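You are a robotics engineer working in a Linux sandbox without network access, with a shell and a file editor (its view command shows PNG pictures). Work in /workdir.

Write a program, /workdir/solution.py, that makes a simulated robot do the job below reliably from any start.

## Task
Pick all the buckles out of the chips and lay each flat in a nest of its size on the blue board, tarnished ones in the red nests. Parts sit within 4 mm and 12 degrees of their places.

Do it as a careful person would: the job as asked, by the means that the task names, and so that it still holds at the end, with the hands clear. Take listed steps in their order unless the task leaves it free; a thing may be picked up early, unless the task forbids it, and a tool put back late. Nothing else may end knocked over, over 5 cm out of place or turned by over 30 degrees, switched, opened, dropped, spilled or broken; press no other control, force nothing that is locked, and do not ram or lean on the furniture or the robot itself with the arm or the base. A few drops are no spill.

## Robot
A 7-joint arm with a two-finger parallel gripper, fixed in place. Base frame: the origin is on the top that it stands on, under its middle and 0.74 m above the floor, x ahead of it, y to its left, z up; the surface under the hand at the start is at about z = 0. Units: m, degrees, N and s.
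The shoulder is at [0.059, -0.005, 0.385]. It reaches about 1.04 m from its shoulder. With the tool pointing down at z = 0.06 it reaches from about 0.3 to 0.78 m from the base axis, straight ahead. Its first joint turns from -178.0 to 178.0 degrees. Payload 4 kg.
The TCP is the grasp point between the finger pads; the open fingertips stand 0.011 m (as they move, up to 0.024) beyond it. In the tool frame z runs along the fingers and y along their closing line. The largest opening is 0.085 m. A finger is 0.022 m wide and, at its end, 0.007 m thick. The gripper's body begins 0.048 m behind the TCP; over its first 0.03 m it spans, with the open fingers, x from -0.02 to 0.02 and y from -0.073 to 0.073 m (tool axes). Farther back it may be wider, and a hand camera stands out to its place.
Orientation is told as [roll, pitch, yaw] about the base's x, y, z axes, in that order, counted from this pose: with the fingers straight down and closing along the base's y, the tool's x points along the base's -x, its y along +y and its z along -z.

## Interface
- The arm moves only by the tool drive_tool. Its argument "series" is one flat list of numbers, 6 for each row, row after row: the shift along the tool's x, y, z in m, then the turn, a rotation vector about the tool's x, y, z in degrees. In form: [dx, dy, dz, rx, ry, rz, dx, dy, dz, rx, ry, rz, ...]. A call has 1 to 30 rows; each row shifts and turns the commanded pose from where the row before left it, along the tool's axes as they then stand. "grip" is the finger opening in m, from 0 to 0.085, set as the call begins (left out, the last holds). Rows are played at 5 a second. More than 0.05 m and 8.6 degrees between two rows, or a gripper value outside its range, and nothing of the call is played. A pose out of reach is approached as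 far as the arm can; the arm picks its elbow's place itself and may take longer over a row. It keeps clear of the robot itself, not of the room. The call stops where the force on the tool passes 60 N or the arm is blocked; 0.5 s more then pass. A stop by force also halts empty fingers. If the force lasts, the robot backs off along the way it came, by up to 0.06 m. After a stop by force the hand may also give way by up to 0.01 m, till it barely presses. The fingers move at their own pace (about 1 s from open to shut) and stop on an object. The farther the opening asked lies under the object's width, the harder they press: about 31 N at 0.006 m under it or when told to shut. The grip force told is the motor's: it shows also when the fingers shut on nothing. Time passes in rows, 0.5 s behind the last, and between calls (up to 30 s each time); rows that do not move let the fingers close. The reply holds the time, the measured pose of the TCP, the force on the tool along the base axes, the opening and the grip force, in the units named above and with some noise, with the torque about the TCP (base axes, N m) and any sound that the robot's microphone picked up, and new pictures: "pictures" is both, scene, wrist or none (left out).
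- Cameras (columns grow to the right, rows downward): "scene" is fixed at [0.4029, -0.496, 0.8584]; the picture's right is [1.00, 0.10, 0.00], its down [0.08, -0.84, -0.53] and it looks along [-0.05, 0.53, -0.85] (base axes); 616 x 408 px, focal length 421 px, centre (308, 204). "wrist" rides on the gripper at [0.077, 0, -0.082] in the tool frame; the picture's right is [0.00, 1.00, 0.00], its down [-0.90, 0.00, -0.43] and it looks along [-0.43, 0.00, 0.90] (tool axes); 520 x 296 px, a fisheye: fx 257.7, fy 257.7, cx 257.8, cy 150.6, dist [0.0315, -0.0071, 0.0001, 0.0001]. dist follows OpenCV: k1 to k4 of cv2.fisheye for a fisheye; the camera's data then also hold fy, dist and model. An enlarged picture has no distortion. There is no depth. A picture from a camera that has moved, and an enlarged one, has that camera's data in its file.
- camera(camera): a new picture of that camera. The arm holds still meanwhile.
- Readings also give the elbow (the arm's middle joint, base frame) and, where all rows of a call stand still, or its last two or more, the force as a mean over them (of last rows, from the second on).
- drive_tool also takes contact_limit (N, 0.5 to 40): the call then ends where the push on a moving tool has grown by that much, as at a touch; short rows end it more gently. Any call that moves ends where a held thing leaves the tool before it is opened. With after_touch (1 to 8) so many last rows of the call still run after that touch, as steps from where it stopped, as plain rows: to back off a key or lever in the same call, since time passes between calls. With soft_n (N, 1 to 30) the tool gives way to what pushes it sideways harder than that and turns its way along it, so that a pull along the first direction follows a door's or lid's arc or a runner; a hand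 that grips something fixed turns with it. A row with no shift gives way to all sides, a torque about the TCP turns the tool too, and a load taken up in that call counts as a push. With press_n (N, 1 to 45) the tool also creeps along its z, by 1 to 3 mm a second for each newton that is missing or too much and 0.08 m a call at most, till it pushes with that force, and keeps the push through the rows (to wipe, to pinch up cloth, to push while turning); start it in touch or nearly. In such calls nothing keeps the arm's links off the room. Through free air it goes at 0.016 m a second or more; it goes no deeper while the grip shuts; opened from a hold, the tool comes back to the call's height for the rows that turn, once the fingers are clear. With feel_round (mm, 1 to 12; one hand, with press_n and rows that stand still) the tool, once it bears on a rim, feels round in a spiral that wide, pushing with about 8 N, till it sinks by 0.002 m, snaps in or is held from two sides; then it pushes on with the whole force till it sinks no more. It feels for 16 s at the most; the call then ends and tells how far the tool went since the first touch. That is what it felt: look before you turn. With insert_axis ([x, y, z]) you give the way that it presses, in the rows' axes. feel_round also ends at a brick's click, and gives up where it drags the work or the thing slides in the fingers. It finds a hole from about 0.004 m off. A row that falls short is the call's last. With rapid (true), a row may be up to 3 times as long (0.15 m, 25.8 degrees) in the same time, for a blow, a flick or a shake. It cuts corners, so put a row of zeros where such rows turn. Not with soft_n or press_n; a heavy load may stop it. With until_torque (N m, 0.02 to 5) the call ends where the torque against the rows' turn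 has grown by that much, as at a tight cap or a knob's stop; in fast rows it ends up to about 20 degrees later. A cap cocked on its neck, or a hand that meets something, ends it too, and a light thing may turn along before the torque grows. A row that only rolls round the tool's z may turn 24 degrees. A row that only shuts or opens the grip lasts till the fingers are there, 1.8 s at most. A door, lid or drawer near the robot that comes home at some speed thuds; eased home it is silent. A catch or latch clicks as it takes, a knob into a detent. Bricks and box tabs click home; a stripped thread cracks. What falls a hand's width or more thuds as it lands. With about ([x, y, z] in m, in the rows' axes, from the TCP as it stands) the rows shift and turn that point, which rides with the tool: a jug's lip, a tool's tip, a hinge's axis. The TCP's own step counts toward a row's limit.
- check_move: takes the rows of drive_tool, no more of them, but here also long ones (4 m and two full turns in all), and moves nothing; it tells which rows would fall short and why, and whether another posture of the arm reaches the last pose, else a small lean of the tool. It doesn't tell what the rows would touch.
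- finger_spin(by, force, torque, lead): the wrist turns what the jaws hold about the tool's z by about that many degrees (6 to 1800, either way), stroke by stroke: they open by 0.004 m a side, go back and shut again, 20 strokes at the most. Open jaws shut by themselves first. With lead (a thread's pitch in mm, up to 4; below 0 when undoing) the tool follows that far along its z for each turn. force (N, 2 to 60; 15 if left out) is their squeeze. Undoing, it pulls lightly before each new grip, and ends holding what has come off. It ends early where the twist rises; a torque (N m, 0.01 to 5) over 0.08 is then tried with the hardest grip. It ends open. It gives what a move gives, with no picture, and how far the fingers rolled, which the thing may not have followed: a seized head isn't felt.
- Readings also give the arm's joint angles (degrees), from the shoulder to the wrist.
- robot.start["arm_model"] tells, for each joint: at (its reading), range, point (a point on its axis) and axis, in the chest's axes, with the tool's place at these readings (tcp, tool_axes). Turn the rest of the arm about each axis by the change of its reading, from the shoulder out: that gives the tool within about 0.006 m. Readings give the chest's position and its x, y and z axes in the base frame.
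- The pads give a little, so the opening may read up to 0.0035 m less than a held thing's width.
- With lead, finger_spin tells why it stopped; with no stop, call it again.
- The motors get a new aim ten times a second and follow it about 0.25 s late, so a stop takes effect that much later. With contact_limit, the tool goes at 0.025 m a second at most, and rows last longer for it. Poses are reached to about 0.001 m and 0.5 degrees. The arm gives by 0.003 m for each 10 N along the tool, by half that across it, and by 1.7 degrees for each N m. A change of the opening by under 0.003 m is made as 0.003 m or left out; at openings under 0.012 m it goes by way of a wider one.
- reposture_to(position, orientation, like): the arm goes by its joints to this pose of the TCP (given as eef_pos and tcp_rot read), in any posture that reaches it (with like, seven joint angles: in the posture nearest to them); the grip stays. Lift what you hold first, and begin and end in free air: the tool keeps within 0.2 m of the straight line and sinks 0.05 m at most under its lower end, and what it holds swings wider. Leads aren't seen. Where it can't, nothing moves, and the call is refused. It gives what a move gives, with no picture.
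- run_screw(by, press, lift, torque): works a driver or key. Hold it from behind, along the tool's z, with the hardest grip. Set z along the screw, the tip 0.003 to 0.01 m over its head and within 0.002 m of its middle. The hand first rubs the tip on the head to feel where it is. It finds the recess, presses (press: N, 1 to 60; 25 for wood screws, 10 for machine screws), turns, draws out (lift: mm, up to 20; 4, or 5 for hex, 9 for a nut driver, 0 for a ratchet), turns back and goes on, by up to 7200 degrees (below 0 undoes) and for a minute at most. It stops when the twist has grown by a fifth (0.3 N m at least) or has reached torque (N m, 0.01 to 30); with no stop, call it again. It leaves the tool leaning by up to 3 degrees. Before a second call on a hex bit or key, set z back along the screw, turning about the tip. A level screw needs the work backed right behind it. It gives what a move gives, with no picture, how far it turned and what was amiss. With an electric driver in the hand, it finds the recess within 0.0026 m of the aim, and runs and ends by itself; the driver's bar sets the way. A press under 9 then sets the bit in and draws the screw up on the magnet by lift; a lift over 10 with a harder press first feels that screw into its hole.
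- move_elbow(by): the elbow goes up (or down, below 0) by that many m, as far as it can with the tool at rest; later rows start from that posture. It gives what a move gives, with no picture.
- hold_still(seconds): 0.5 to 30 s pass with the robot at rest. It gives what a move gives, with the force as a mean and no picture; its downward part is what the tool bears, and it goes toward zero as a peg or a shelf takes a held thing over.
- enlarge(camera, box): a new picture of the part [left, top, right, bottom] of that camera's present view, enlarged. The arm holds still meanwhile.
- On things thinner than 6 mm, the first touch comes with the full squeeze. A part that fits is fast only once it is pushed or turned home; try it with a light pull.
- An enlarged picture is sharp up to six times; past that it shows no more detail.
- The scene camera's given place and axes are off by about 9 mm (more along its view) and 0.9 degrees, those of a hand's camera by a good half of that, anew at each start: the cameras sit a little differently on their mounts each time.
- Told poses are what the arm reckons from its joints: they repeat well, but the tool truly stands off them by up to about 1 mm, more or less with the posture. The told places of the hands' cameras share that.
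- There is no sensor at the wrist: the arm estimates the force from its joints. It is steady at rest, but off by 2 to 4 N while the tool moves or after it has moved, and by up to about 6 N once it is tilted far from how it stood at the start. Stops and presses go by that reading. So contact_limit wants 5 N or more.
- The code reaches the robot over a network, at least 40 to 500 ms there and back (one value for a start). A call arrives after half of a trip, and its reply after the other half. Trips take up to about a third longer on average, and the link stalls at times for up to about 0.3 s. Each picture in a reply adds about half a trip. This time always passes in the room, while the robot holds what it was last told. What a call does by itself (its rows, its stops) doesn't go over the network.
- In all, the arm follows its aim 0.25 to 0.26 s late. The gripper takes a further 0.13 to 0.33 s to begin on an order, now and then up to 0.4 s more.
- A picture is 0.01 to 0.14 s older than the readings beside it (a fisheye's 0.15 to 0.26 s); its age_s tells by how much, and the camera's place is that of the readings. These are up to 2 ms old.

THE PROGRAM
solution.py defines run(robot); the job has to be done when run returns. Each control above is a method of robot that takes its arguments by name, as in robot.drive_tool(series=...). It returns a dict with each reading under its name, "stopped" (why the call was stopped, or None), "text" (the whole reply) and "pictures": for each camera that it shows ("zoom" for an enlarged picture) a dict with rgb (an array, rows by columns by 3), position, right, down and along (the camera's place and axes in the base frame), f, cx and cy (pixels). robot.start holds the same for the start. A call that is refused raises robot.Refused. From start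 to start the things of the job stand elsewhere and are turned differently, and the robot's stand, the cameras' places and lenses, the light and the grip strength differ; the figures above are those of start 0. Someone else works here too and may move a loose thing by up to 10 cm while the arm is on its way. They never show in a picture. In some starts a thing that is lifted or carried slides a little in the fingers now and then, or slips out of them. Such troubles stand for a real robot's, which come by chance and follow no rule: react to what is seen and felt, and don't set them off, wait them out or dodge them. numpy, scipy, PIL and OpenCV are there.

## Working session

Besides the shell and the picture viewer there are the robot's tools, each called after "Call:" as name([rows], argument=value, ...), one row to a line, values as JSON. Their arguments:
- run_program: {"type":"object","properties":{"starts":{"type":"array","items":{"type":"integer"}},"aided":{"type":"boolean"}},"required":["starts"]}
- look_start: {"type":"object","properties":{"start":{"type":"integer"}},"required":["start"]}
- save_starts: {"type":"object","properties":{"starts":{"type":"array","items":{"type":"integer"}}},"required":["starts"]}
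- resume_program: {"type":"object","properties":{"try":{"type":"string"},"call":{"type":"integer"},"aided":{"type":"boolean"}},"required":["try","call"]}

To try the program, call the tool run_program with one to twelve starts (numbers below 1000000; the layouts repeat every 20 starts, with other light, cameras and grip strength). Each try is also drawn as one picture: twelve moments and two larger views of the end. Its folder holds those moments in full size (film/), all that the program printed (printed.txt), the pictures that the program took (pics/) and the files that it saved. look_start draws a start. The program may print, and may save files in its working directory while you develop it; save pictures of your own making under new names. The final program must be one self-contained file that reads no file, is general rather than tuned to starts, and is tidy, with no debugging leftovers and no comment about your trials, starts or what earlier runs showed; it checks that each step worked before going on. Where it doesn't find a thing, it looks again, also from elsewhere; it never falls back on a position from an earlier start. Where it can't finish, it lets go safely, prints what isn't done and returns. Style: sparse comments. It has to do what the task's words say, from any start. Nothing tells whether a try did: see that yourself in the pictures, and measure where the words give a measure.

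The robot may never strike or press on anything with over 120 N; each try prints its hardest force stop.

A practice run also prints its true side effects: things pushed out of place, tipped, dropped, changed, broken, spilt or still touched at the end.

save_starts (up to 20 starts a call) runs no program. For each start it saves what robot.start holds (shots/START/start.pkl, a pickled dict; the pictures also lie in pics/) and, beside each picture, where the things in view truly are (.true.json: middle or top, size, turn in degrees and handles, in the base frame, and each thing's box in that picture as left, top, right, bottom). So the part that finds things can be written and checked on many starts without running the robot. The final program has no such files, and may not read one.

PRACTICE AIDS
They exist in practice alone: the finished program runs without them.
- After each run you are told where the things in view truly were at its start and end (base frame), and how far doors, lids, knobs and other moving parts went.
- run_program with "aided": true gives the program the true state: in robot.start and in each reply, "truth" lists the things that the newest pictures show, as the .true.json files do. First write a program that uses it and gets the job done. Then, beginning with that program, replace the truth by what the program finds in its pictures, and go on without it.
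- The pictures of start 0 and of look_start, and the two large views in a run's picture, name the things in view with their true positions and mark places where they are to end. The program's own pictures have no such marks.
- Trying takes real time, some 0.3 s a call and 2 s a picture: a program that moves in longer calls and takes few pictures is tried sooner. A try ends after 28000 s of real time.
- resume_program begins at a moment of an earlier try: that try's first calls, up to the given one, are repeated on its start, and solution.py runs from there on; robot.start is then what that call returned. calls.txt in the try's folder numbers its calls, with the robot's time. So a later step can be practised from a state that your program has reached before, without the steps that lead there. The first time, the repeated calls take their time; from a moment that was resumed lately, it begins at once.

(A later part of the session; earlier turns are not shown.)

```bash
cd /workdir && cat src/h_job.py
```

```text
# ---------------------------------------------------------------- the job

KINDS = ('large', 'medium', 'small', 'tarnished')
STATIONS = [(x, y) for y in (-0.23, -0.27) for x in (0.40, 0.47, 0.33, 0.54)]
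MOST_TRIES, MOST_SHOVES, MOST_PICKUPS, MOST_STEPS = 16, 12, 8, 300
HIGHEST_DROP = 0.011


class Job:
    def __init__(self, robot):
        self.room = Room()
        self.arm = Arm(robot, self.room)
        self.loose, self.strays, self.pickups = [], [], []
        self.steps = 0

    @property
    def seated(self):
        return [nest.buckle for nest in self.room.board.nests if nest.buckle]

    @property
    def fresh_strays(self):
        return [thing for thing in self.strays if self.pickups_at(thing.pose.p) < 3]

    def open_nests(self, kind=None):
        return [nest for nest in self.room.board.nests if not nest.buckle and kind in (None, nest.kind)]

    def free_nests(self, kind):
        """The open nests that no loose buckle lies on."""
        board = self.room.board
        return [nest for nest in self.open_nests(kind) if not any(
            (np.abs(board.pose.local(b.pose(b.shape.rim))[:, :2] - nest.place[:2]) < nest.half - MM).all(1).any()
            for b in self.loose)]

    def on_table(self, buckle):
        return self.room.ground(buckle.pose.p[None])[0] == 0

    def has_to_wait(self, buckle):
        """Whether no nest is free for a buckle that is in nobody's way."""
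        return not self.free_nests(buckle.kind) and self.room.board.height(buckle.pose.p[None])[0] == 0

    # -------- finding things

    def find_kit(self):
        arm, room = self.arm, self.room
        scene = View(arm.robot.start['pictures']['scene'])
        room.tray = Tray.find([scene])
        arm.insist(arm.move(arm.pose.at_height(max(0.34, arm.pose.p[2]))))
        places = [room.tray.pose((0, -0.02, 0.32))] if room.tray else []
        views = []
        for place in places + [about('z', angle) @ (0.45, 0, 0.34) for angle in (0, 30, -30, -60)]:
            for heading in (240, 180, 130):
                if arm.travel(Pose(place, aimed(bearing(place - SHOULDER) + heading)), grip=WIDE_OPEN):
                    views.append(arm.wide_view())
            room.tray, room.board = Tray.find(views), Board.find(views + [scene])
            if room.tray and room.board:
                room.sheet = Sheet(room.board)
                arm.gains = room.tray.gains(views)
                if self.calibrate():
                    room.tray.align(views, (0.005, 0.002))
                    return
            room.board = None
        raise Setback('the tray and the board were not found')

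    def calibrate(self):
        arm, board = self.arm, self.room.board
        views = [arm.look_at(board.pose((*place, SEAT)), 0.24, 0.105, board.pose.yaw + heading, slant)
                 for heading, place, slant in ((180, (0.06, 0.0), 15), (270, (0.0, 0.05), 0),
                                               (90, (-0.03, 0.05), 0), (0, (0.07, 0.05), 15))]
        if not board.calibrate(views, arm.mount):
            return False
        self.room.sheet = Sheet(board)
        views = []
        for x in (0.0, 0.25):
            arm.face(board.pose((x, 0.17, 0.03)), 0.42, board.pose.yaw + 90, 30)
            views.append(arm.wide_view())
        self.room.sheet.align(views)
        note('sheet', board.pose.local(self.room.sheet.foot.p).round(3), round(wrap(self.room.sheet.foot.yaw - board.pose.yaw), 1))  # DEV
        return True

    def scan(self, centre, heading=None, slant=0.0, least=0.25):
        """Looks round the centre and adds the buckles there to the loose ones; tells whether any was new."""
        room, centre = self.room, np.array([*centre[:2], 0.0])
        centre[2] = 0.017 if room.ground(centre[None])[0] else 0.003
        try:
            view = self.arm.look_at(centre, 0.34, 0.1, heading, slant)
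        except Setback:
            return False
        seated = self.seated

        def is_new(buckle):
            place = buckle.pose.p
            needed = least if room.tray.holds(place) else 0.42 + 0.16 * any(apart(b.pose.p, place) < 0.04 for b in seated)
            return (buckle.score > needed and room.sheet.gap(np.linspace(place, view.pose.p)).min() > 0.004
                    and not any(b.size == buckle.size and apart(b.pose.p, place) < 0.008 for b in self.loose + seated)
                    and not any(buckle.is_view_of(b, view.pose.p) for b in seated))

        sizes = sorted({nest.size for nest in self.open_nests()})
        found = list(filter(is_new, search(view, centre, 0.085, sizes, places=14)))
        for buckle in found:
            buckle.clean = self.steps == 0
        self.loose = distinct(self.loose + found)
        self.watch(view, centre, 0.1)
        return any(buckle in self.loose for buckle in found)

    def watch(self, view, centre, half):
        """Notes and returns what lies about on the table or board."""
        things = [thing for thing in strays(view, self.room, centre, half, self.loose + self.seated)
                  if self.room.sheet.gap(thing.pose.p[None])[0] > 0.025]
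        self.strays = [old for old in self.strays if all(apart(old.pose.p, new.pose.p) > 0.015 for new in things)] + things
        if things: note('  STRAYS', things); keep(self, 'stray', Buckle('small', things[0].pose), view)  # DEV
        return things

    def scan_round(self, point):
        """Looks for a buckle that has left this place."""
        for shift in ((0, 0), (1, 1), (1, -1), (-1, 1), (-1, -1)):
            if self.scan(point[:2] + 0.075 * np.array(shift)):
                return

    def survey_tray(self, turn_by=0, slant=0.0, least=0.25):
        tray = self.room.tray.pose
        for x, y in ((-1, 1), (0, 1), (1, 1), (1, -1), (0, -1), (-1, -1)):
            self.scan(tray((0.112 * x, 0.064 * y, 0)), tray.yaw - 90 + turn_by, slant, least)
        note('survey', len(self.loose), *[f'\n   {b}' for b in self.loose])  # DEV

    def survey_table(self):
        """Looks over the board and the table round it and the tray."""
        room = self.room
        places = [room.board.pose((x, y, 0)) for x in np.arange(-0.24, 0.7, 0.16) for y in (0.08, -0.08, -0.24)]
        for place in sorted(places, key=lambda place: apart(place, room.board.pose((0.15, -0.05, 0)))):
            if len(self.loose) < len(self.open_nests()) and not room.tray.holds(place, 0.04) and np.hypot(*place[:2]) > 0.15:
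                self.scan(place)

    def look_for_buckles(self, round_number):
        self.survey_tray(-70 * (round_number % 3), 15 * (round_number % 3), 0.2 if round_number else 0.25)
        if round_number % 2:
            self.survey_table()

    def inspect(self, expected):
        """The buckle as close looks find it, with the pictures."""
        arm, size, views, candidates = self.arm, expected.size, [], [expected]

        def likelihood(candidate):
            turned = expected.clean and candidate.pose.R[:, 1] @ expected.pose.R[:, 1] < 0
            return candidate.score + 0.12 * (candidate in guessed) - 0.15 * turned

        looks = [(0, 0), (50, 20), (-100, 20)]
        for turn_by, slant in looks[expected.tries // 3 % 2:][:2]:
            heading = lean_and_heading(arm.pose.R)[1] + turn_by
            views.append(arm.look_at(expected.pose.p, 0.15, 0.6 * SIZES[size][1] + 0.022, heading, slant))
            keep(self, 'inspect', expected, views[-1])  # DEV
            guessed, candidates = expected.by_guesses(views), [buckle.refit(views) for buckle in candidates]
            if max(map(likelihood, guessed + candidates)) < 0.75:
                found = search(views[-1], expected.pose.p, 0.018, [size], [size], places=3, choices=3)
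                candidates += [expected.at(buckle.pose).refit(views) for buckle in found]
            buckle = max(guessed + candidates, key=likelihood)
            note('  seen', buckle, 'guessed' * (buckle in guessed), round(max(b.score for b in candidates), 2), truth(self, buckle.pose.p))  # DEV
            if buckle.score > 0.6:
                break
        return buckle, views

    def check_side(self, buckle, views):
        """The buckle with the side up that its arch shows in slanted looks."""
        heading, lead = lean_and_heading(self.arm.pose.R)[1], 0
        heading += wrap(2 * (buckle.frame.yaw - heading)) / 2
        for turn_by in (0, 90, 180, 270):
            views.append(self.arm.look_at(buckle.pose.p, 0.15, 0.75 * SIZES[buckle.size][1] + 0.02, heading + turn_by, 40))
            keep(self, 'side', buckle, views[-1])  # DEV
            up, down = (max(buckle.at(pose.shifted(z * UP)).refit(views[-1:]).score for z in (-MM, 0, MM))
                        for pose in (buckle.frame, buckle.frame @ FLIPPED))
            lead += up - down
            note('  side', 'up', round(up, 2), 'down', round(down, 2))  # DEV
            if abs(lead) > 0.1 and max(up, down) > 0.66:
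                break
        return buckle.at(buckle.frame if lead > 0 else buckle.frame @ FLIPPED).refit(views)

    def examine(self, buckle, views):
        """A buckle on the table, with the side that is up and whether it is clear of chips."""
        buckle, length = self.check_side(buckle, views), SIZES[buckle.size][1]
        things = self.watch(views[-1], buckle.pose.p, 0.75 * length + 0.03)
        buckle.clean = (buckle.frame.tilt < 6 and not buckle.laden
                        and all(apart(thing.pose.p, buckle.pose.p) > 0.65 * length + 0.015 for thing in things))
        note('  examined', buckle, 'things', len(things), 'clean', buckle.clean)  # DEV
        if buckle.clean:
            level = Pose((*buckle.pose.p[:2], SIZES[buckle.size][2] / 2), about('z', buckle.frame.yaw))
            buckle.pose = level if buckle.face_up else level @ FLIPPED
        return buckle

    # -------- moving one buckle

    def handle(self, expected):
        """Brings a buckle one step on; wherever it ends up it is among the loose ones until it is seen seated."""
        room, board = self.room, self.room.board
        expected.tries += 1
        buckle, views = self.inspect(expected)
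        missing = buckle.score < (0.2 if room.tray.holds(buckle.pose.p) else 0.35)
        if missing and expected.guesses and expected.misses < 2:
            expected.misses += 1
            return
        self.loose.remove(expected)
        if missing:
            if expected.score > 0.35 or expected.guesses:
                self.scan_round(expected.pose.p)
            return
        if any(buckle.is_view_of(other, views[-1].pose.p) for other in self.seated):
            return
        self.loose.append(buckle)
        for nest in self.open_nests(buckle.kind):
            if apart(board.pose(nest.place), buckle.pose.p) > 0.048:
                continue
            lying = (board.seen_in(views[-1], buckle.pose.p) @ nest.seat).inverse() @ buckle.pose
            note('  by nest', (nest.place[:2] / MM).round(), (lying.p / MM).round(1), round(lying.yaw, 1), round(lying.tilt, 1), truth(self, buckle.pose.p, nest))  # DEV
            if (abs(lying.p) < np.array([2.8, 2.8, 2.3]) * MM).all() and lying.tilt < 6 and abs(lying.yaw) < 8:
                if not buckle.clean:
                    self.loose[-1] = buckle = self.check_side(buckle, views)
                if buckle.face_up:
                    nest.buckle, buckle.clean = buckle, True
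                    self.loose.remove(buckle)
                    return
            elif buckle.shoves < MOST_SHOVES and self.shove(buckle, nest, lying):
                return
        if self.on_table(buckle):
            self.loose[-1] = buckle = self.examine(buckle, views)
        if self.has_to_wait(buckle) or (self.on_table(buckle) and not buckle.clean and self.fresh_strays and buckle.tries % 3):
            return
        nest = self.pick(buckle, views)
        if not (self.arm.held.clean and buckle.face_up and self.place(nest)):
            self.set_down()

    def target(self, kind):
        """The free nest of that kind that is easiest to reach and has been tried least."""
        nests = [nest for nest in self.free_nests(kind) if nest_grips(self.room, nest)]
        return min(nests, key=lambda nest: (nest.tries // 3, nest.grips[0][0]), default=None)

    def grip_options(self, buckle, views):
        """Grips with their tool poses and the nest that they are meant for, the best first."""
        if self.on_table(buckle) and buckle.clean:
            nest = self.target(buckle.kind)
            if not buckle.face_up:
                grips = [Grip(buckle.size, heading, 62, 0, SIZES[buckle.size][2] / 2) for heading in (90, 270)]
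                yield from ((None, grip, buckle.frame @ grip.tool) for grip in grips)
            elif nest:
                grips = [grip for cost, grip in nest.grips if cost < nest.grips[0][0] + 2]
                skip = nest.tries // 2 % len(grips)
                yield from ((nest, grip, buckle.pose @ grip.tool) for grip in grips[skip:] + grips[:skip])
        others = [other for other in self.loose + self.seated if other is not buckle]
        options = pick_grips(self.room, buckle, views, others)
        skip = 0 if self.room.tray.holds(buckle.pose.p) else buckle.misses % 3
        yield from ((None, grip, tool) for grip, tool in itertools.islice(options, skip, None))

    def pick(self, buckle, views):
        """Lifts the buckle; returns the nest that the grip was chosen for, if any."""
        arm, room = self.arm, self.room

        def journeys():
            for nest, grip, tool in self.grip_options(buckle, views):
                way = way_down(room, tool, grip.width + PLAY)
                if way:
                    opening = grip.width + (0.03 if room.admits(way[0], grip.width + 0.03) else PLAY)
                    yield (way[0], [*way[1:], tool], opening), (nest, grip, [*way, tool])

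        choice = buckle.misses % 5 < 4 and arm.reach(itertools.islice(journeys(), 12))
        if not choice:
            buckle.misses, buckle.clean = buckle.misses + 1, False
            buckle.pose = buckle.pose.shifted(self.drag(buckle.pose.p))
            raise Setback('the buckle has to be shifted first')
        nest, grip, way = choice
        note('  grip', grip, 'for', nest and (nest.place[:2] / MM).round())  # DEV
        view, shift = arm.close_view(buckle.pose.p, 0.75 * SIZES[buckle.size][1] + 0.008), np.zeros(3)
        if buckle.exposed(view)[0].mean() > 0.6:
            again = buckle.refit([view], shift=0.002, depth=0.0005, tilt=0.03)
            note('  again', again)  # DEV
            if again.score < 0.35 * buckle.score:
                buckle.misses += 1
                raise Setback('the buckle has moved')
            shift = (again.pose.p - buckle.pose.p) * (1, 1, 0)
        way = [pose.shifted(shift) for pose in way]
        self.close_on(buckle, grip, way, views)
        hold, in_tray = arm.pose.inverse() @ buckle.pose.shifted(shift), room.tray.holds(buckle.pose.p)
        sunken = in_tray and (buckle.misses or arm.pose(Hand.at(grip.width).soles)[:, 2].min() < CHIP_TOP - 0.5 * MM)
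< truncated lines 280-394 >
        arm.way_back = [far, free]
        arm.insist(arm.move_through([far, look], rest=2))
        view = self.check_hold(0)
        board = room.board.seen_in(view, room.board.pose(nest.place))
        note('  board off', ((room.board.pose.local(board(nest.place)) - nest.place) / MM).round(1))  # DEV
        placement = best_placement_in(room, nest, arm.held.pose, arm.opening)
        if placement is None or placement.drop > HIGHEST_DROP:
            arm.back_out()
            return False
        note('  final drop', round(placement.drop / MM, 1), 'short', placement.short, 'gap', round(min(room.body_gap(t, arm.opening + PLAY) for t in placement.way) / MM, 1))  # DEV
        correction = np.clip(board(nest.place) - room.board.pose(nest.place), -MM, MM)
        free, far, near, release = (pose.shifted(correction) for pose in placement.way)
        on_the_way = min(between(near, far, 0.005, 6), key=lambda pose: np.linalg.norm(pose.p - arm.pose.p))
        arm.way_back = [on_the_way, far, free]
        arm.insist(arm.move_through([on_the_way, near], 0.004, rest=1, contact_limit=10))
        arm.way_back = [near, far, free]
        arm.settle(near, 0.004, 0.3 * MM, contact_limit=8)
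        if placement.drop < placement.clear - 0.3 * MM:
            arm.move(release, 0.002, rest=2, contact_limit=8)
        note('  release off', ((arm.pose.p - release.p) / MM).round(1))  # DEV
        arm.held.expect(room.board.pose @ nest.seat, placement.short, placement.short)
        self.release(arm.held.pose)
        return True

    def release(self, pose):
        arm = self.arm
        self.loose.append(arm.held.at(pose))
        arm.held = None
        arm.grip(arm.opening + PLAY)
        arm.back_out()

    def set_down(self):
        """Lays the held buckle on the table, face up if it can be, and turned for the grip that it needs next."""
        arm, room, held = self.arm, self.room, self.arm.held
        nest = self.target(held.kind)
        next_grip = nest.grips[0][1] if nest else Grip(held.size, 90, 0, 0, SIZES[held.size][2] / 2)
        for side in (Pose(), FLIPPED):
            hold = held.pose @ side
            excess = np.clip(flat_lean(hold), -48, 62) - flat_lean(hold)
            if abs(excess) < 78:
                break
            next_grip = Grip(held.size, 90, 62, 0, SIZES[held.size][2] / 2)
        tipped = Pose(hold.p, about('y', -excess) @ hold.R)
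        options = []
        for (x, y), yaw in itertools.product(STATIONS, range(0, 360, 15)):
            lying = Pose(room.board.pose((x, y, SIZES[held.size][2] / 2)), about('z', yaw))
            tool, regrip = lying @ tipped.inverse(), lying @ next_grip.tool
            nearest = min((apart(other.pose.p, lying.p) for other in self.loose + self.strays), default=1)
            if nearest > 0.05 and within_reach(tool) and room.admits(regrip, next_grip.width + 0.03):
                span = np.linalg.norm(wrist_of(regrip) - SHOULDER)
                cost = (abs(winding(tool) - arm.wound) / 150 + abs(winding(regrip) - winding(tool)) / 150
                        + abs(span - 0.45) / 0.1 + 5 * (not 25 < winding(regrip) < 345)
                        + 5 * (apart(arm.tip, lying.p) < 0.06) + 10 * (nearest < 0.075))
                options.append((cost, len(options), lying, tool))
        hand = Hand.at(arm.opening + PLAY)
        for _, _, lying, tool in sorted(options)[:60:3]:
            points = np.vstack([tool(hand.soles), tool(held.pose(held.shape.rim)), tool(hand.body) - 0.005 * UP])
            tool = tool.shifted((room.rise(points) + 0.5 * MM) * UP)
            hover = tool.shifted(0.035 * UP)
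            if room.admits(tool, arm.opening + PLAY) and arm.travel(hover, [tool]):
                note('  set down', 'excess', round(excess), 'flat lean', round(flat_lean(hold)))  # DEV
                arm.way_back = [hover]
                arm.insist(arm.move(tool.shifted(0.006 * UP), 0.012))
                arm.move(tool, 0.002, rest=2, contact_limit=8)
                self.release(lying @ side)
                return
        raise Setback('no place to lay it down')

    def shove(self, buckle, nest, lying):
        """Pushes a buckle that lies short of its nest toward it with the shut fingers."""
        arm, room = self.arm, self.room
        if not (lying.p[1] > 1.5 * MM and abs(lying.p[0]) < 0.008 and abs(lying.yaw) < 30 and lying.tilt < 40
                and lying.p[2] > 1.5 * MM):
            return False
        seat, (_, length, thickness) = room.board.pose @ nest.seat, SIZES[nest.size]
        contact, goal, facing = stroke_for(lying, nest.size)
        beyond = contact[1] > FAR_WALL + 1.5 * MM
        low, back = REST + thickness if beyond else OVER_WALL, unit((contact - goal) * (1, 1, 0))
        run_up = 0.005 + 0.5 * max(seat(contact)[2] - low - 0.002, 0)
        start = np.r_[seat(contact + run_up * back)[:2], low + 0.6 * MM * (not beyond)]
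        deepest, *ends = [np.r_[seat(goal + spare * MM * back)[:2], low] for spare in (0, 2, 3, 4, 5)]
        way = arm.reach(((way[0], way[1:], 0), (*way[:-1], way[-1].shifted(deepest - end)))
                        for end in ends for way in itertools.islice(shove_ways(room, start, end, facing), 0, 9, 3))
        if not way:
            return False
        free, far, above, first, last = way
        note('  shove', (contact[:2] / MM).round(1), 'to', (goal[:2] / MM).round(1), 'low', round(low / MM, 1), 'lean', np.degrees(np.linalg.norm(lean_and_heading(free.R)[0])).round(), 'skew', round(wrap(lean_and_heading(free.R)[1] - seat.yaw - 90)), 'gap', round(room.body_gap(last, 0) / MM, 1))  # DEV
        buckle.expect(seat, max(lying.p[1] - contact[1] + goal[1], 0), lying.p[1])
        buckle.shoves, buckle.tries = buckle.shoves + 1, buckle.tries - 1
        arm.way_back = [far, free]
        arm.insist(arm.move_through([far, above], rest=1))
        arm.way_back = [above, far, free]
        arm.skim(first, last, 0.0045 if beyond or facing else 0.002)
        arm.back_out()
        return True

    # -------- keeping order

    def put_back(self):
        """Lets go of whatever the fingers hold low over a free part of the tray."""
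        arm, tray = self.arm, self.room.tray.pose
        spots = [tray((x, y, CHIP_TOP)) for x in np.linspace(-0.11, 0.11, 5) for y in (-0.07, 0, 0.07)]
        spots.sort(key=lambda spot: (any(apart(spot, b.pose.p) < 0.06 for b in self.loose), apart(spot, arm.tip)))
        below = arm.held.pose(arm.held.shape.rim)[:, 2].max() if arm.held else 0
        for spot, turn_by in itertools.product(spots[:4], (0, 90, -90)):
            height = max(below, fingertip(arm.opening)) + 0.01
            if arm.travel(Pose(spot + height * UP, aimed(lean_and_heading(arm.pose.R)[1] + turn_by))):
                break
        held, arm.held = arm.held, None
        if held:
            held.clean = False
            self.loose.append(held.at((arm.pose @ held.pose).at_height(CHIP_TOP)))
        arm.grip(arm.opening + 0.02)
        arm.move(arm.pose.shifted(0.03 * UP))

    def take_up(self, thing, twist):
        """Closes on a stray thing from above; tells whether it came along."""
        arm, room = self.arm, self.room
        opening, options = 0.03 if thing.is_chip else min(thing.length + 0.016, WIDE_OPEN), []
        tips = np.vstack([Hand.at(width).tips for width in np.arange(opening, 0, -0.012)])
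        for turn_by, shift in itertools.product(range(0, 360, 15), (0, -0.004, 0.004, -0.008, 0.008)):
            R = aimed(thing.pose.yaw + twist + turn_by)
            tool = Pose(thing.pose.p + shift * R[:, 0], R)
            points = tool(tips)
            rises = [b.pose(b.shape.rim)[:, 2].max() - points[:, 2].min() for b in self.loose + self.seated
                     if (abs(b.pose.local(points)[:, :2]) < SIZES[b.size][:2] / 2 + MM).all(1).any()]
            tool = tool.shifted((max([room.rise(points), *rises]) + 1.2 * MM) * UP)
            if room.admits(tool, opening) and 15 < winding(tool) < 345:
                cost = abs(wrap(2 * turn_by)) / (40 if thing.is_chip else 3) + tool.p[2] / MM + (shift / 0.004) ** 2
                options.append((cost, len(options), tool, tool.shifted(0.06 * UP)))
        way = arm.reach(((hover, [tool], opening), (hover, tool)) for _, _, tool, hover in sorted(options)[:4])
        if not way:
            self.drag(thing.pose.p)
            return False
        arm.way_back = [way[0]]
        arm.move(way[1], 0.005, rest=2, contact_limit=10)
        arm.close_gently(0.002)
        note('  take up', thing, 'width', round(arm.opening / MM, 1), arm.reply['grip_force'], 'high', round((arm.pose.p - way[1].p)[2] / MM, 1))  # DEV
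        if arm.opening > 0.025:
            self.hold_upright(thing)
        arm.back_out()
        note('  lifted', round(arm.opening / MM, 1), arm.reply['grip_force'])  # DEV
        return arm.reply['grip_force'] > 1

    def hold_upright(self, thing):
        """Squeezes a buckle that stands on its edge; the opening tells its size and which way it stands."""
        arm = self.arm
        arm.grip(arm.opening - SQUEEZE)
        size, axis = min(itertools.product(SIZES, (0, 1)), key=lambda pair: abs(SIZES[pair[0]][pair[1]] - arm.opening))
        height = self.room.ground(thing.pose.p[None])[0] + SIZES[size][1 - axis] / 2
        arm.held = Buckle(size, Pose((0, 0, arm.pose.p[2] - height), about('y', 90) @ about('z', 90 - 90 * axis)))
        arm.held.score, arm.held_width = 0.5, arm.opening

    def clear_away(self, expected):
        """Looks closely at something that lies where nothing should, and puts it where it belongs."""
        arm, place = self.arm, expected.pose.p
        self.strays.remove(expected)
        twist = (0, 90, 0, 45)[self.pickups_at(place) % 4]
        self.pickups.append(place)
        things = self.watch(arm.look_at(place, 0.16, 0.06), place, 0.055)
        if not things:
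            self.pickups = [other for other in self.pickups if apart(other, place) > 0.02]
            return
        thing = min(things, key=lambda thing: apart(thing.pose.p, place))
        if not thing.coloured and self.open_nests() and self.scan(thing.pose.p):
            return
        if self.take_up(thing, twist if thing.is_chip else 90):
            if arm.held:
                self.set_down()
            else:
                self.put_back()

    def pickups_at(self, place):
        return sum(apart(place, other) < 0.02 for other in self.pickups)

    def look_round(self):
        """Looks over the board and the table beside the tray for things that have dropped there."""
        board, tray = self.room.board.pose, self.room.tray.pose
        places = [board((x, 0, SEAT)) for x in (-0.06, 0.07)] + [board((x, -0.25, 0)) for x in (0.25, 0.5)]
        for place in places + [tray((0.13 * x, 0.1 * y, 0)) for x, y in ((1, -1), (1, 1), (-1, 1), (-1, -1))]:
            with contextlib.suppress(Setback):
                self.watch(self.arm.look_at(place, 0.32, 0.15), place, 0.14)

    def recover(self):
        """Gets the hand empty and into free air."""
        arm = self.arm
        place, lost = arm.tip, arm.lost
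        if lost:
            arm.held = None
        arm.way_back, way = [], arm.way_back
        if way:
            arm.move_through(way, 0.006, contact_limit=15)
        arm.lift_elbow(0.03)
        higher = arm.pose.shifted(0.03 * UP)
        if self.room.clearance(arm.pose, arm.opening) < min(self.room.clearance(higher, arm.opening), MM):
            arm.move(higher, 0.006, contact_limit=15)
        if arm.held:
            self.put_back()
        elif lost:
            self.scan_round(place)

    def attempt(self, step, *arguments):
        try:
            if self.arm.flipped:
                self.arm.straighten()
            return step(*arguments)
        except Setback as setback:
            note('SETBACK', str(setback)[:100])  # DEV
        for _ in range(3):
            try:
                return self.recover()
            except Setback as setback:
                note('SETBACK again', str(setback)[:100])  # DEV

    def work(self):
        """Deals with what lies outside the tray first, then with the next buckle in it."""
        while self.steps < MOST_STEPS:
            buckles = [buckle for buckle in self.loose if buckle.tries < MOST_TRIES and not self.has_to_wait(buckle)]
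            buckle = min(buckles, default=None, key=lambda b: (b.tries // 6, self.room.tray.holds(b.pose.p), b.misses,
                                                               KINDS.index(b.kind), -b.score))
            things = [thing for thing in self.strays if self.pickups_at(thing.pose.p) < MOST_PICKUPS]
            things = self.fresh_strays or things * (not buckle or bool(self.room.tray.holds(buckle.pose.p)))
            if things:
                note('CLEAR', things[0])  # DEV
                self.steps += 1
                self.attempt(self.clear_away, things[0])
            elif buckle and self.open_nests():
                note('HANDLE', buckle, 'open', len(self.open_nests()))  # DEV
                self.steps += 1
                self.attempt(self.handle, buckle)
            else:
                return

    def recheck(self):
        """Looks at every seated buckle once more."""
        self.loose = [buckle for buckle in self.loose if not self.room.tray.holds(buckle.pose.p)]
        for nest in self.room.board.nests:
            buckle, nest.buckle = nest.buckle, None
            buckle.tries = 0
            self.loose.append(buckle)
            self.attempt(self.handle, buckle)
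        self.work()

    def retire(self):
        arm = self.arm
        if arm.held:
            arm.held = None
            arm.grip(arm.opening + PLAY)
        heading = lean_and_heading(arm.pose.R)[1]
        if not any(arm.travel(Pose(self.room.tray.pose((0, -0.05, 0.25)), aimed(heading + turn_by)), grip=WIDE_OPEN)
                   for turn_by in (0, 90, -90)):
            arm.move(arm.pose.shifted(0.05 * UP), contact_limit=10)

    def run(self):
        try:
            self.find_kit()
        except Setback as setback:
            print(f'Nothing was done: {setback}.')
            return
        for round_number in range(6):
            for buckle in self.loose:
                buckle.tries = 0
            if any(self.free_nests(kind) for kind in KINDS):
                self.attempt(self.look_for_buckles, round_number)
            self.work()
            self.attempt(self.look_round)
            self.work()
            if not self.open_nests():
                self.recheck()
            if not self.open_nests():
                break
        self.attempt(self.retire)
        if self.open_nests():
            print('Not done: no buckle is seated in these nests:', ', '.join(nest.kind for nest in self.open_nests()))
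        if self.strays:
            print('Not done: something may still lie beside the tray, at', *(thing.pose.p[:2].round(3) for thing in self.strays))


def run(robot):
    Job(robot).run()
```

```bash
cd /workdir && sed -n 276,398p src/h_job.py
```

```text
        way = [pose.shifted(shift) for pose in way]
        self.close_on(buckle, grip, way, views)
        hold, in_tray = arm.pose.inverse() @ buckle.pose.shifted(shift), room.tray.holds(buckle.pose.p)
        sunken = in_tray and (buckle.misses or arm.pose(Hand.at(grip.width).soles)[:, 2].min() < CHIP_TOP - 0.5 * MM)
        self.loose.remove(buckle)
        arm.held, arm.held_width = buckle.at(Pose(hold.p * (1, 0, 1), hold.R)), arm.opening
        arm.held.shoves, arm.held.misses, arm.held.guesses = 0, 0, []
        arm.held.clean = buckle.clean and not (sunken or buckle.laden or grip.rough)
        if sunken:
            arm.move(way[-2], 0.004, soft_n=10)  # it may lie under the rim of an upright chip
            note('  soft lift', ((arm.pose.p - way[-2].p) / MM).round(1), arm.reply['stopped'])  # DEV
        arm.back_out()
        if buckle.laden or in_tray:
            if not arm.held.clean:
                self.shed()
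            if not grip.rough:
                self.check_hold(0.15)
        return nest

    def close_on(self, buckle, grip, way, views):
        """Goes down the way and squeezes the buckle, unless something is under a finger or between them."""
        arm, room, (near, tool) = self.arm, self.room, way[-2:]
        arm.way_back = way[-2::-1]
        arm.follow([], rest=1, grip=grip.width + PLAY)
        if len(way) > 3:
            arm.insist(arm.move_through(way[1:-1], 0.005, contact_limit=12))
        arm.insist(arm.settle(near, contact_limit=12))
        arm.move(tool, 0.0025, rest=2, contact_limit=12)
        landed = arm.pose.p[2] - tool.p[2] < 2.5 * MM
        if landed:
            arm.close_gently(grip.width - MM)
        if landed and arm.opening < grip.width + 1.6 * MM:
            arm.grip(grip.width - SQUEEZE)
        for _ in range(2 * grip.rough * landed):
            if 0.6 * SIZES[grip.size][0] < arm.opening < grip.width + 1.6 * MM and arm.reply['grip_force'] < 15:
                arm.grip(arm.opening - SQUEEZE)
        note('  closed', round(arm.opening / MM, 1), 'of', round(grip.width / MM, 1), 'high', round((arm.pose.p - tool.p)[2] / MM, 1), arm.reply['grip_force'])  # DEV
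        if arm.reply['grip_force'] > 10 and (abs(arm.opening - grip.width) < 1.6 * MM or grip.rough and arm.opening < grip.width):
            return
        if room.tray.holds(tool.p):
            soles = arm.pose(Hand.at(grip.width + PLAY).soles) + 2 * MM * UP
            weights = 0.1 + colour_map(views, 'chip', soles[None])[0][0]
            room.snags = np.vstack([room.snags, np.c_[soles, 0.8 * weights / weights.sum()]])
        buckle.misses += 1
        arm.grip(grip.width + PLAY)
        raise Setback('the fingers missed')

    def drag(self, place):
        """Draws what lies out of the fingers' reach toward open ground with the shut fingers; returns the likely shift."""
        arm, room = self.arm, self.room
        ring = [place + about('z', angle) @ (0.03, 0, 0) for angle in range(0, 360, 15)]
        ring.sort(key=lambda point: apart(point, room.tray.pose.p) / 3 + 0.004 * arm.random.normal()
                  - min(base_gap(point[None])[0], 0.1) + 3 * room.rise(floor_grid(point, 0.012, 0.003, 0).reshape(-1, 3)))
        choice = arm.reach(itertools.islice((
            ((way[0], way[1:], 0), (way, direction)) for direction in unit(np.array(ring[:8]) - place)
            for way in itertools.islice(drag_ways(room, place, direction), 0, 6, 3)), 8))
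        if not choice:
            return np.zeros(3)
        way, direction = choice
        note('  DRAG', (place / MM).round(), round(bearing(direction)), 'lean', np.degrees(np.linalg.norm(lean_and_heading(way[0].R)[0])).round())  # DEV
        arm.way_back = way[-2::-1]
        arm.insist(arm.move_through(way[1:-1], 0.005, contact_limit=12))
        arm.move(way[-1].shifted(np.clip(room.rise(way[-1](Hand.at(0).tips)) + MM, -0.008, 0) * UP), 0.0015, rest=1, contact_limit=6)
        start = arm.pose.p
        arm.move(arm.pose.shifted(0.02 * direction), 0.003, contact_limit=12)
        shift = (arm.pose.p - start) * (1, 1, 0)
        arm.way_back = [pose.shifted(shift) for pose in arm.way_back]
        arm.back_out()
        return 0.7 * shift

    def shed(self):
        """Tips the held buckle over the tray and shakes it, so that chips on it fall back."""
        arm, room = self.arm, self.room
        heading, centre = lean_and_heading(arm.pose.R)[1], arm.pose(arm.held.pose.p)
        inside = room.tray.pose(room.tray.pose.local(centre).clip((-0.11, -0.07, 0.05), (0.11, 0.07, 0.05)))
        leans = (-45, -30, 62) if wrap(2 * flat_lean(arm.held.pose)) > 16 else (62, 55, -45)
        for lean, turn_by in itertools.product(leans, (0, 45, -45, 90, -90, 135, -135, 180)):
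            R = aimed(heading + turn_by, lean)
            tipped = Pose(inside - R @ arm.held.pose.p, R)
            if (abs(R[2] @ arm.held.pose.R[:, 2]) < 0.8 and room.admits(tipped, arm.opening)
                    and 10 < winding(tipped) < 350 and arm.travel(tipped)):
                note('  shed', lean, round(flat_lean(arm.held.pose)))  # DEV
                arm.insist(arm.follow([tipped.shifted(s * 0.006 * R[:, 0]) for s in (1, -1, 1, -1, 0)], rest=2))
                return

    def check_hold(self, doubt):
        """Measures where the buckle sits in the fingers; a change has to gain more score than doubt."""
        arm = self.arm
        expected = arm.held.at(arm.pose @ arm.held.pose)
        view = arm.close_view(expected.pose.p + 0.012 * arm.pose.R[:, 2], 0.75 * SIZES[expected.size][1] + 0.016)
        seen = expected.refit([view], depth=0.001)
        if seen.score < 0.7:
            seen = max(seen, find_held(view, expected), key=lambda buckle: buckle.score)
        change = expected.pose.inverse() @ seen.pose  # DEV
        note('  held', seen, 'was', round(expected.judge([view]).score, 2), 'change', (change.p / MM).round(1), np.degrees(turn_vector(change.R)).round(1), truth(self, seen.pose.p))  # DEV
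        if seen.score < 0.2:
            raise Setback('no buckle shows in the fingers')
        if seen.score > max(0.3, expected.judge([view]).score + doubt):
            arm.held.pose = arm.pose.inverse() @ seen.pose
        return view

    def place(self, planned):
        """Lays the held buckle in a nest, or short of it, if the grip allows it."""
        arm, room = self.arm, self.room
        if planned:
            planned.tries += 1
            options = [best_placement_in(room, planned, arm.held.pose, arm.opening)]
        else:
            options = [Placement(room, nest, arm.held.pose, arm.opening) for nest in self.free_nests(arm.held.kind)]
            options = sorted((p for p in options if p.way and p.drop < HIGHEST_DROP), key=lambda p: p.cost)
        placement = arm.reach(((p.way[0], p.way[1:]), p) for p in options if p)
        if placement is None:
            return False
        nest, (free, far, near, _) = placement.nest, placement.way
        nest.tries += not planned
        note('  place', nest.kind, (nest.place[:2] / MM).round(), 'drop', round(placement.drop / MM, 1), 'short', placement.short)  # DEV
        rim = arm.held.pose(arm.held.shape.rim[::4])
        look = next((pose for pose in between(near, far, 0.005, 6) + [free]
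                     if not hidden(pose(CAMERA.p), pose(rim), [BASE_PLATE]).any()), free)
        arm.way_back = [far, free]
        arm.insist(arm.move_through([far, look], rest=2))
        view = self.check_hold(0)
        board = room.board.seen_in(view, room.board.pose(nest.place))
```

```bash
cd /workdir && cat src/g_grip.py
```

```text
# ---------------------------------------------------------------- grips

PLAY = 0.006
SQUEEZE = 0.007
FAR_WALL = 0.0332
SHORTFALLS = np.array([0, 5, 8, 11, 14, 23, 26, 29, 36, 40, 44]) * MM


class Grip:
    """Where the hand stands in a frame in which a buckle lies so; a rough grip may miss its widest points a little.

    The fingers close across the heading; their deepest point lies along it from the middle, and sink lower."""

    def __init__(self, size, heading, lean, along, sink, lie=np.eye(3), rough=False):
        rim, R = SHAPES[size].rim @ lie.T, aimed(heading, lean)
        self.size, self.heading, self.lean, self.along, self.sink, self.rough = size, heading, lean, along, sink, rough
        across = rim @ R[:, 1]
        self.width = np.ptp(across) + 0.25 * MM
        tip = fingertip(self.width)
        deepest = about('z', heading) @ (along, 0, -sink) + R[:, 1] * (across.max() + across.min()) / 2
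        self.tool = Pose(deepest - R @ (-PAD * np.clip(lean / 25, -1, 1), 0, tip), R)
        local = self.tool.local(rim)
        depth = np.minimum(PAD - abs(local[:, 0]), tip - local[:, 2])
        slack = 1.2 * MM if rough else 0.2 * MM
        sides = [across > across.max() - slack, across < across.min() + slack]
        self.bite = min(depth[side].max() for side in sides)
        self.span = min((depth[side] > 0.2 * MM).sum() for side in sides) * 0.9 * SHAPES[size].scale

    @property
    def weakness(self):
        return (max(0, 3.5 - self.bite / MM) + 0.25 * max(0, 8 - self.span / MM)
                + (abs(self.along) / SIZES[self.size][1] * 3) ** 2)

    def __repr__(self):  # DEV
        return f'<grip {"ROUGH " * self.rough}h {self.heading:.0f} lean {self.lean:.0f} along {self.along / MM:.1f} sink {self.sink / MM:.1f} bite {self.bite / MM:.1f} span {self.span / MM:.1f}>'  # DEV


def ways_out(room, tool, openings):
    """Poses through which the hand gets from just above the board into free air, the farthest first."""
    beyond = BASE_PLATE[1, :2] - tool.p[:2]
    for back in (UP, -tool.R[:, 2], unit(-tool.R[:, 2] * (1, 1, 0)), np.eye(3)[beyond.argmin()]):
        for reach in (0.04, 0.025):
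            way = [tool.shifted(reach * back + 0.01 * UP), tool.shifted(reach * back), tool.shifted(reach / 3 * back)]
            if all(room.admits(pose, *openings) for pose in way):
                return way[:2]
    return None


def way_down(room, tool, *openings):
    """Poses through which the hand gets from free air to just above this one, or None."""
    if not room.admits(tool, *openings):
        return None
    up = unit(UP - tool.R[:, 1] * tool.R[2, 1])
    way = [tool.shifted(lift * up) for lift in (0.035, 0.02, 0.012, 0.007)]
    if all(room.admits(pose, *openings) for pose in way[:3]):
        return way[:2]
    near = next((pose for pose in way[2:] if room.admits(pose, *openings)), None)
    out = near and ways_out(room, near, openings)
    return out and [*out, near]


class Placement:
    """How a hand that holds a buckle so brings it to a nest, or short of it where the base plate is in the way."""

    def __init__(self, room, nest, hold, width, short=0.0):
        self.nest, self.short, self.way = nest, short, None
        seated = room.board.pose @ nest.seat @ Pose((0, short, 0)) @ hold.inverse()
        openings = (width, width + PLAY)
        tips = seated(np.vstack([Hand.at(opening).tips for opening in openings]))
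        self.clear = max(WALL_TOP - tips[:, 2].min(), WALL_TOP - REST) + 1.2 * MM
        self.drop = max(room.rise(tips), (WALL_TOP - REST) * (short > 0), 0) + 0.4 * MM
        near, release = seated.shifted(self.clear * UP), seated.shifted(self.drop * UP)
        if room.admits(near, width) and room.admits(release, *openings):
            out = ways_out(room, near, openings)
            if out:
                self.way = [*out, near, release]
                tightest = min(room.body_gap(tool, width + PLAY) for tool in self.way)
                self.cost = (self.drop / 0.003 + (short > 0) * 5 + (short > 0.032) * 1 + short / 0.008
                             + max(0, 0.006 - tightest) / MM)


def best_placement_in(room, nest, hold, width):
    """The cheapest placement, or None. Only small buckles are laid short: they bridge the walls."""
    options = []
    for short in SHORTFALLS if nest.size == 'small' else [0]:
        placement = Placement(room, nest, hold, width, short)
        options += [placement] * bool(placement.way)
        if options and (len(options) == 3 or options[0].cost < 7):
            break
    return min(options, key=lambda option: option.cost, default=None)


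def diagonals(size):
    rim = SHAPES[size].upper[:, :2]
    spans = rim[:, None] - rim[None]
    longest = spans.reshape(-1, 2)[np.linalg.norm(spans, axis=2).argmax()]
    return [sign * bearing(longest) + side for sign in (1, -1) for side in (90, -90)]


def table_grips(size):
    """The grips that can be taken of a buckle on the table, the firmest first."""
    half, sink = SIZES[size][1] / 2, SIZES[size][2] / 2
    grips = [Grip(size, heading, lean, along * half, sink) for heading in (90, 270, 0, 180)
             for lean in (0, 35, 40, 44, 47, 50, 54, 58, 62) for along in np.arange(-0.375, 0.55, 0.125)]
    grips += [Grip(size, heading + off, lean, 0, sink) for heading in diagonals(size) for off in (-4, 0, 4)
              for lean in range(39, 64, 4)]
    return sorted((grip for grip in grips if grip.bite > 1.1 * MM), key=lambda grip: grip.weakness)


def nest_grips(room, nest):
    """The table grips with which a buckle gets to the nest, the best first, with their costs."""
    if nest.grips is None:
        options = []
        for grip in table_grips(nest.size):
            if len(options) > 5 and grip.weakness > min(cost for cost, _ in options) + 1:
                break
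            placement = best_placement_in(room, nest, grip.tool.inverse(), grip.width)
            if placement:
                options.append((grip.weakness + placement.cost + max(0, grip.lean - 50) / 10, grip))
        nest.grips = sorted(options, key=lambda option: option[0])[:12]
        note('grips for', nest.kind, (nest.place[:2] / MM).round(), [(round(c, 1), g) for c, g in nest.grips[:1]])  # DEV
    return nest.grips


def square_grips(room, buckle):
    """Grips across a buckle's sides or ends, with the tool's pose, how far it leans more than the buckle, and a cost."""
    frame, (_, length, thickness) = buckle.frame, SIZES[buckle.size]
    for heading in (90, 270, 0, 180):
        down = -frame.R[2] @ about('z', heading)
        upright = np.degrees(np.arctan2(-down[0], -down[2]))
        for extra, along, sink in itertools.product((0, 15, 30, 45, 60), np.arange(-0.75, 0.8, 0.125), (-1.5, 0, 1, 2.5)):
            grip = Grip(buckle.size, heading, upright + extra, along * length / 2, thickness / 2 + sink * MM)
            tool = frame @ grip.tool
            rise = room.rise(tool(Hand.at(grip.width + PLAY).tips)) if grip.bite > 1.1 * MM else np.inf
            if rise < 1.2 * MM:
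                cost = 4 * abs(tool.R[2, 1]) + 1.5 * (heading % 180 == 0) + 0.3 * (heading == 270) + 0.3 * abs(along) + 2 * (sink < 0)
                yield grip, tool.shifted(max(rise - 0.3 * MM, 0) * UP), extra, cost


def rough_grips(room, buckle):
    """The same for grips from any side that close level, as deep as the ground allows or less."""
    level, size = Pose(buckle.pose.p, about('z', buckle.frame.yaw)), buckle.size
    lie = level.R.T @ buckle.pose.R
    depth = 0.5 * MM - (buckle.shape.rim @ lie[2]).min()
    for heading, lean, along in itertools.product(range(0, 360, 15), (0, 25, 45, 62), np.linspace(-0.4, 0.4, 9) * SIZES[size][1]):
        deepest = Grip(size, heading, lean, along, depth, lie, True)
        if deepest.bite > 1.5 * MM:
            tips = (level @ deepest.tool)(Hand.at(deepest.width + PLAY).tips)
            for rise in np.arange(max(room.rise(tips), 0), depth + 2 * MM, 3 * MM):
                grip = Grip(size, heading, lean, along, depth - rise, lie, True)
                if grip.bite > 1.5 * MM:
                    yield grip, level @ grip.tool, lean, 4


def under_fingers(rows, tool, width):
    """Of rows of x, y, z and a weight, the weights of those that the fingers meet as they come down and close."""
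    fingers = [box((-PAD, PAD), s * (width / 2 + np.array([0, 0.011])), (-0.02, fingertip(width))) for s in (-1, 1)]
    return rows[hidden(tool.local(tool.p - 9 * UP), tool.local(rows[:, :3]), fingers), 3]


def pick_grips(room, buckle, views, others):
    """The grips for a buckle wherever it lies, the best first, each with the tool's pose."""
    place, options = buckle.pose.p, []
    in_tray = room.tray.holds(place)
    wished = 45 * (buckle.laden and not in_tray)  # a leaning grip can tip a lodged chip out
    grid = floor_grid(place, 0.07, MM, 0.012)
    chips = 0.25 * in_tray + colour_map(views, 'chip', grid)[0]
    seen = np.vstack([flat_tops(views[-1], place)[:None if in_tray else 0],
                      *(np.insert(other.pose(other.shape.rim[::3]), 3, 0.4, 1) for other in others if apart(other.pose.p, place) < 0.09)])
    for grip, tool, lean, cost in itertools.chain(square_grips(room, buckle), rough_grips(room, buckle)):
        soles = tool(Hand.at(grip.width + PLAY).soles)
        column, row = ((soles - grid[0, 0])[:, :2] / MM).astype(int).clip(0, len(grid) - 1).T
        wading = (chips[row, column] * np.maximum(CHIP_TOP - soles[:, 2], 0)).mean() / MM
        met = under_fingers(seen, tool, grip.width)
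        risk = met.max(initial=0) + 0.02 * met.sum() + under_fingers(room.snags, tool, grip.width).sum()
        cost += grip.weakness + 0.5 * wading + 12 * risk + abs(lean - wished) / (20 - wished / 3)
        options.append((cost, risk, grip, tool))
    taken = set()
    for cost, risk, grip, tool in sorted(options, key=lambda option: option[0]):
        if (grip.heading, grip.lean) not in taken and room.admits(tool, grip.width, grip.width + PLAY):
            taken.add((grip.heading, grip.lean))
            note('  option', round(cost, 1), 'risk', round(risk, 2), 'of', len(options))  # DEV
            yield grip, tool


def drag_ways(room, place, direction):
    """Ways on which the shut fingers come down on the place and have room to draw it in that direction."""
    for lean, shift, turn_by in itertools.product((0, 45, 62), (0, 0.004, 0.008, 0.012), (0, 45, -45, 90, -90, 180)):
        R = aimed(bearing(direction) + turn_by, lean)
        tool = Pose(place + shift * direction - R @ (-PAD * (lean > 0), 0, fingertip(0)), R)
        last = tool.shifted(0.02 * direction)
        if all(room.rise(pose(Hand.at(0).tips)) < MM for pose in [tool, *between(tool, last, 0.007, 6)]) and room.admits(last, 0):
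            way = way_down(room, tool, 0)
            if way:
                yield [*way, tool]


def flat_lean(hold):
    """The lean of the hand at which a buckle held so lies level."""
    return np.degrees(np.arctan2(hold.R[0, 2], -hold.R[2, 2]))


def stroke_for(lying, size):
    """Where a push on a buckle that lies so in a nest's frame meets it and ends, and which way it faces."""
    (width, half, _), yaw = SIZES[size] / 2, np.radians(lying.yaw)
    middle = lying.p[0] - np.clip(0.6 * (lying.p[0] - half * yaw), -1.5 * MM, 1.5 * MM)
    lying = Pose((middle, *lying.p[1:]), lying.R)
    if abs(lying.yaw) > 9 and lying.p[1] < 0.01:  # its front corner is caught beside the nest
        side = -np.sign(yaw)
        corner = lying((0.78 * side * width, 0.88 * half, 0))
        return corner, corner - (0.006 * side, MM, 0), -45 * side
    tail, front = lying((0, half, 0)), lying((0, -0.8 * half, 0))
    contact = tail + (np.clip(half * yaw + 0.5 * front[0], -0.005, 0.005), 0, 0)
    if tail[1] > FAR_WALL + 1.5 * MM:
        depth = max(tail[1] - 0.016, FAR_WALL - 0.5 * MM)
    else:
        depth = tail[1] - 0.0085 if lying.p[1] > 0.0125 else half - 2.5 * MM
    return contact, np.array([contact[0] + np.clip(0.5 * (front[0] - tail[0]), -0.003, 0.003), depth, 0]), 0


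def shove_ways(room, start, end, facing):
    """Poses that bring the shut fingertips' leading edge from the start to the end, as near that facing as can be."""
    ways = []
    for skew, lean in itertools.product(range(-60, 61, 3), (45, 50, 55, 58, 61, 63, 65, 66, 67, 68)):
        R = aimed(room.board.pose.yaw + 90 + skew, lean)
        lead = R @ (0.003 - PAD, 0.0045 * np.clip((skew - facing) / 6, -1, 1), fingertip(0))
        lead[2] = R[2] @ (-PAD, 0, fingertip(0))
        first, last = Pose(start - lead, R), Pose(end - lead, R)
        if room.admits(last, 0) and room.admits(first, 0):
            tightest = min(room.body_gap(pose, 0) for pose in (first, last))
            ways.append((abs(skew - facing) + abs(lean - 60) / 3 + 4 * max(0, 6 - tightest / MM), len(ways), first, last))
    for _, _, first, last in sorted(ways):
        above = first.shifted((OVER_WALL + 0.002 - start[2]) * UP)
        out = ways_out(room, above, (0,))
        if out:
            yield [*out, above, first, last]


def resting(short):
    """How a buckle lies that is so far short of its seat: seated, tipped in, or across the walls."""
    shorts = np.array([2.4, 2.5, 12, 18.5, 19.5, 26, 44]) * MM
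    lift, tilt = np.interp(short, shorts, (0, 3.7, 4.2, 5.6, 6, 6, 5)), np.interp(short, shorts, (0, 12, 14, 18, 4, 0, -5))
    return Pose((0, short, lift * MM), about('x', tilt))
```

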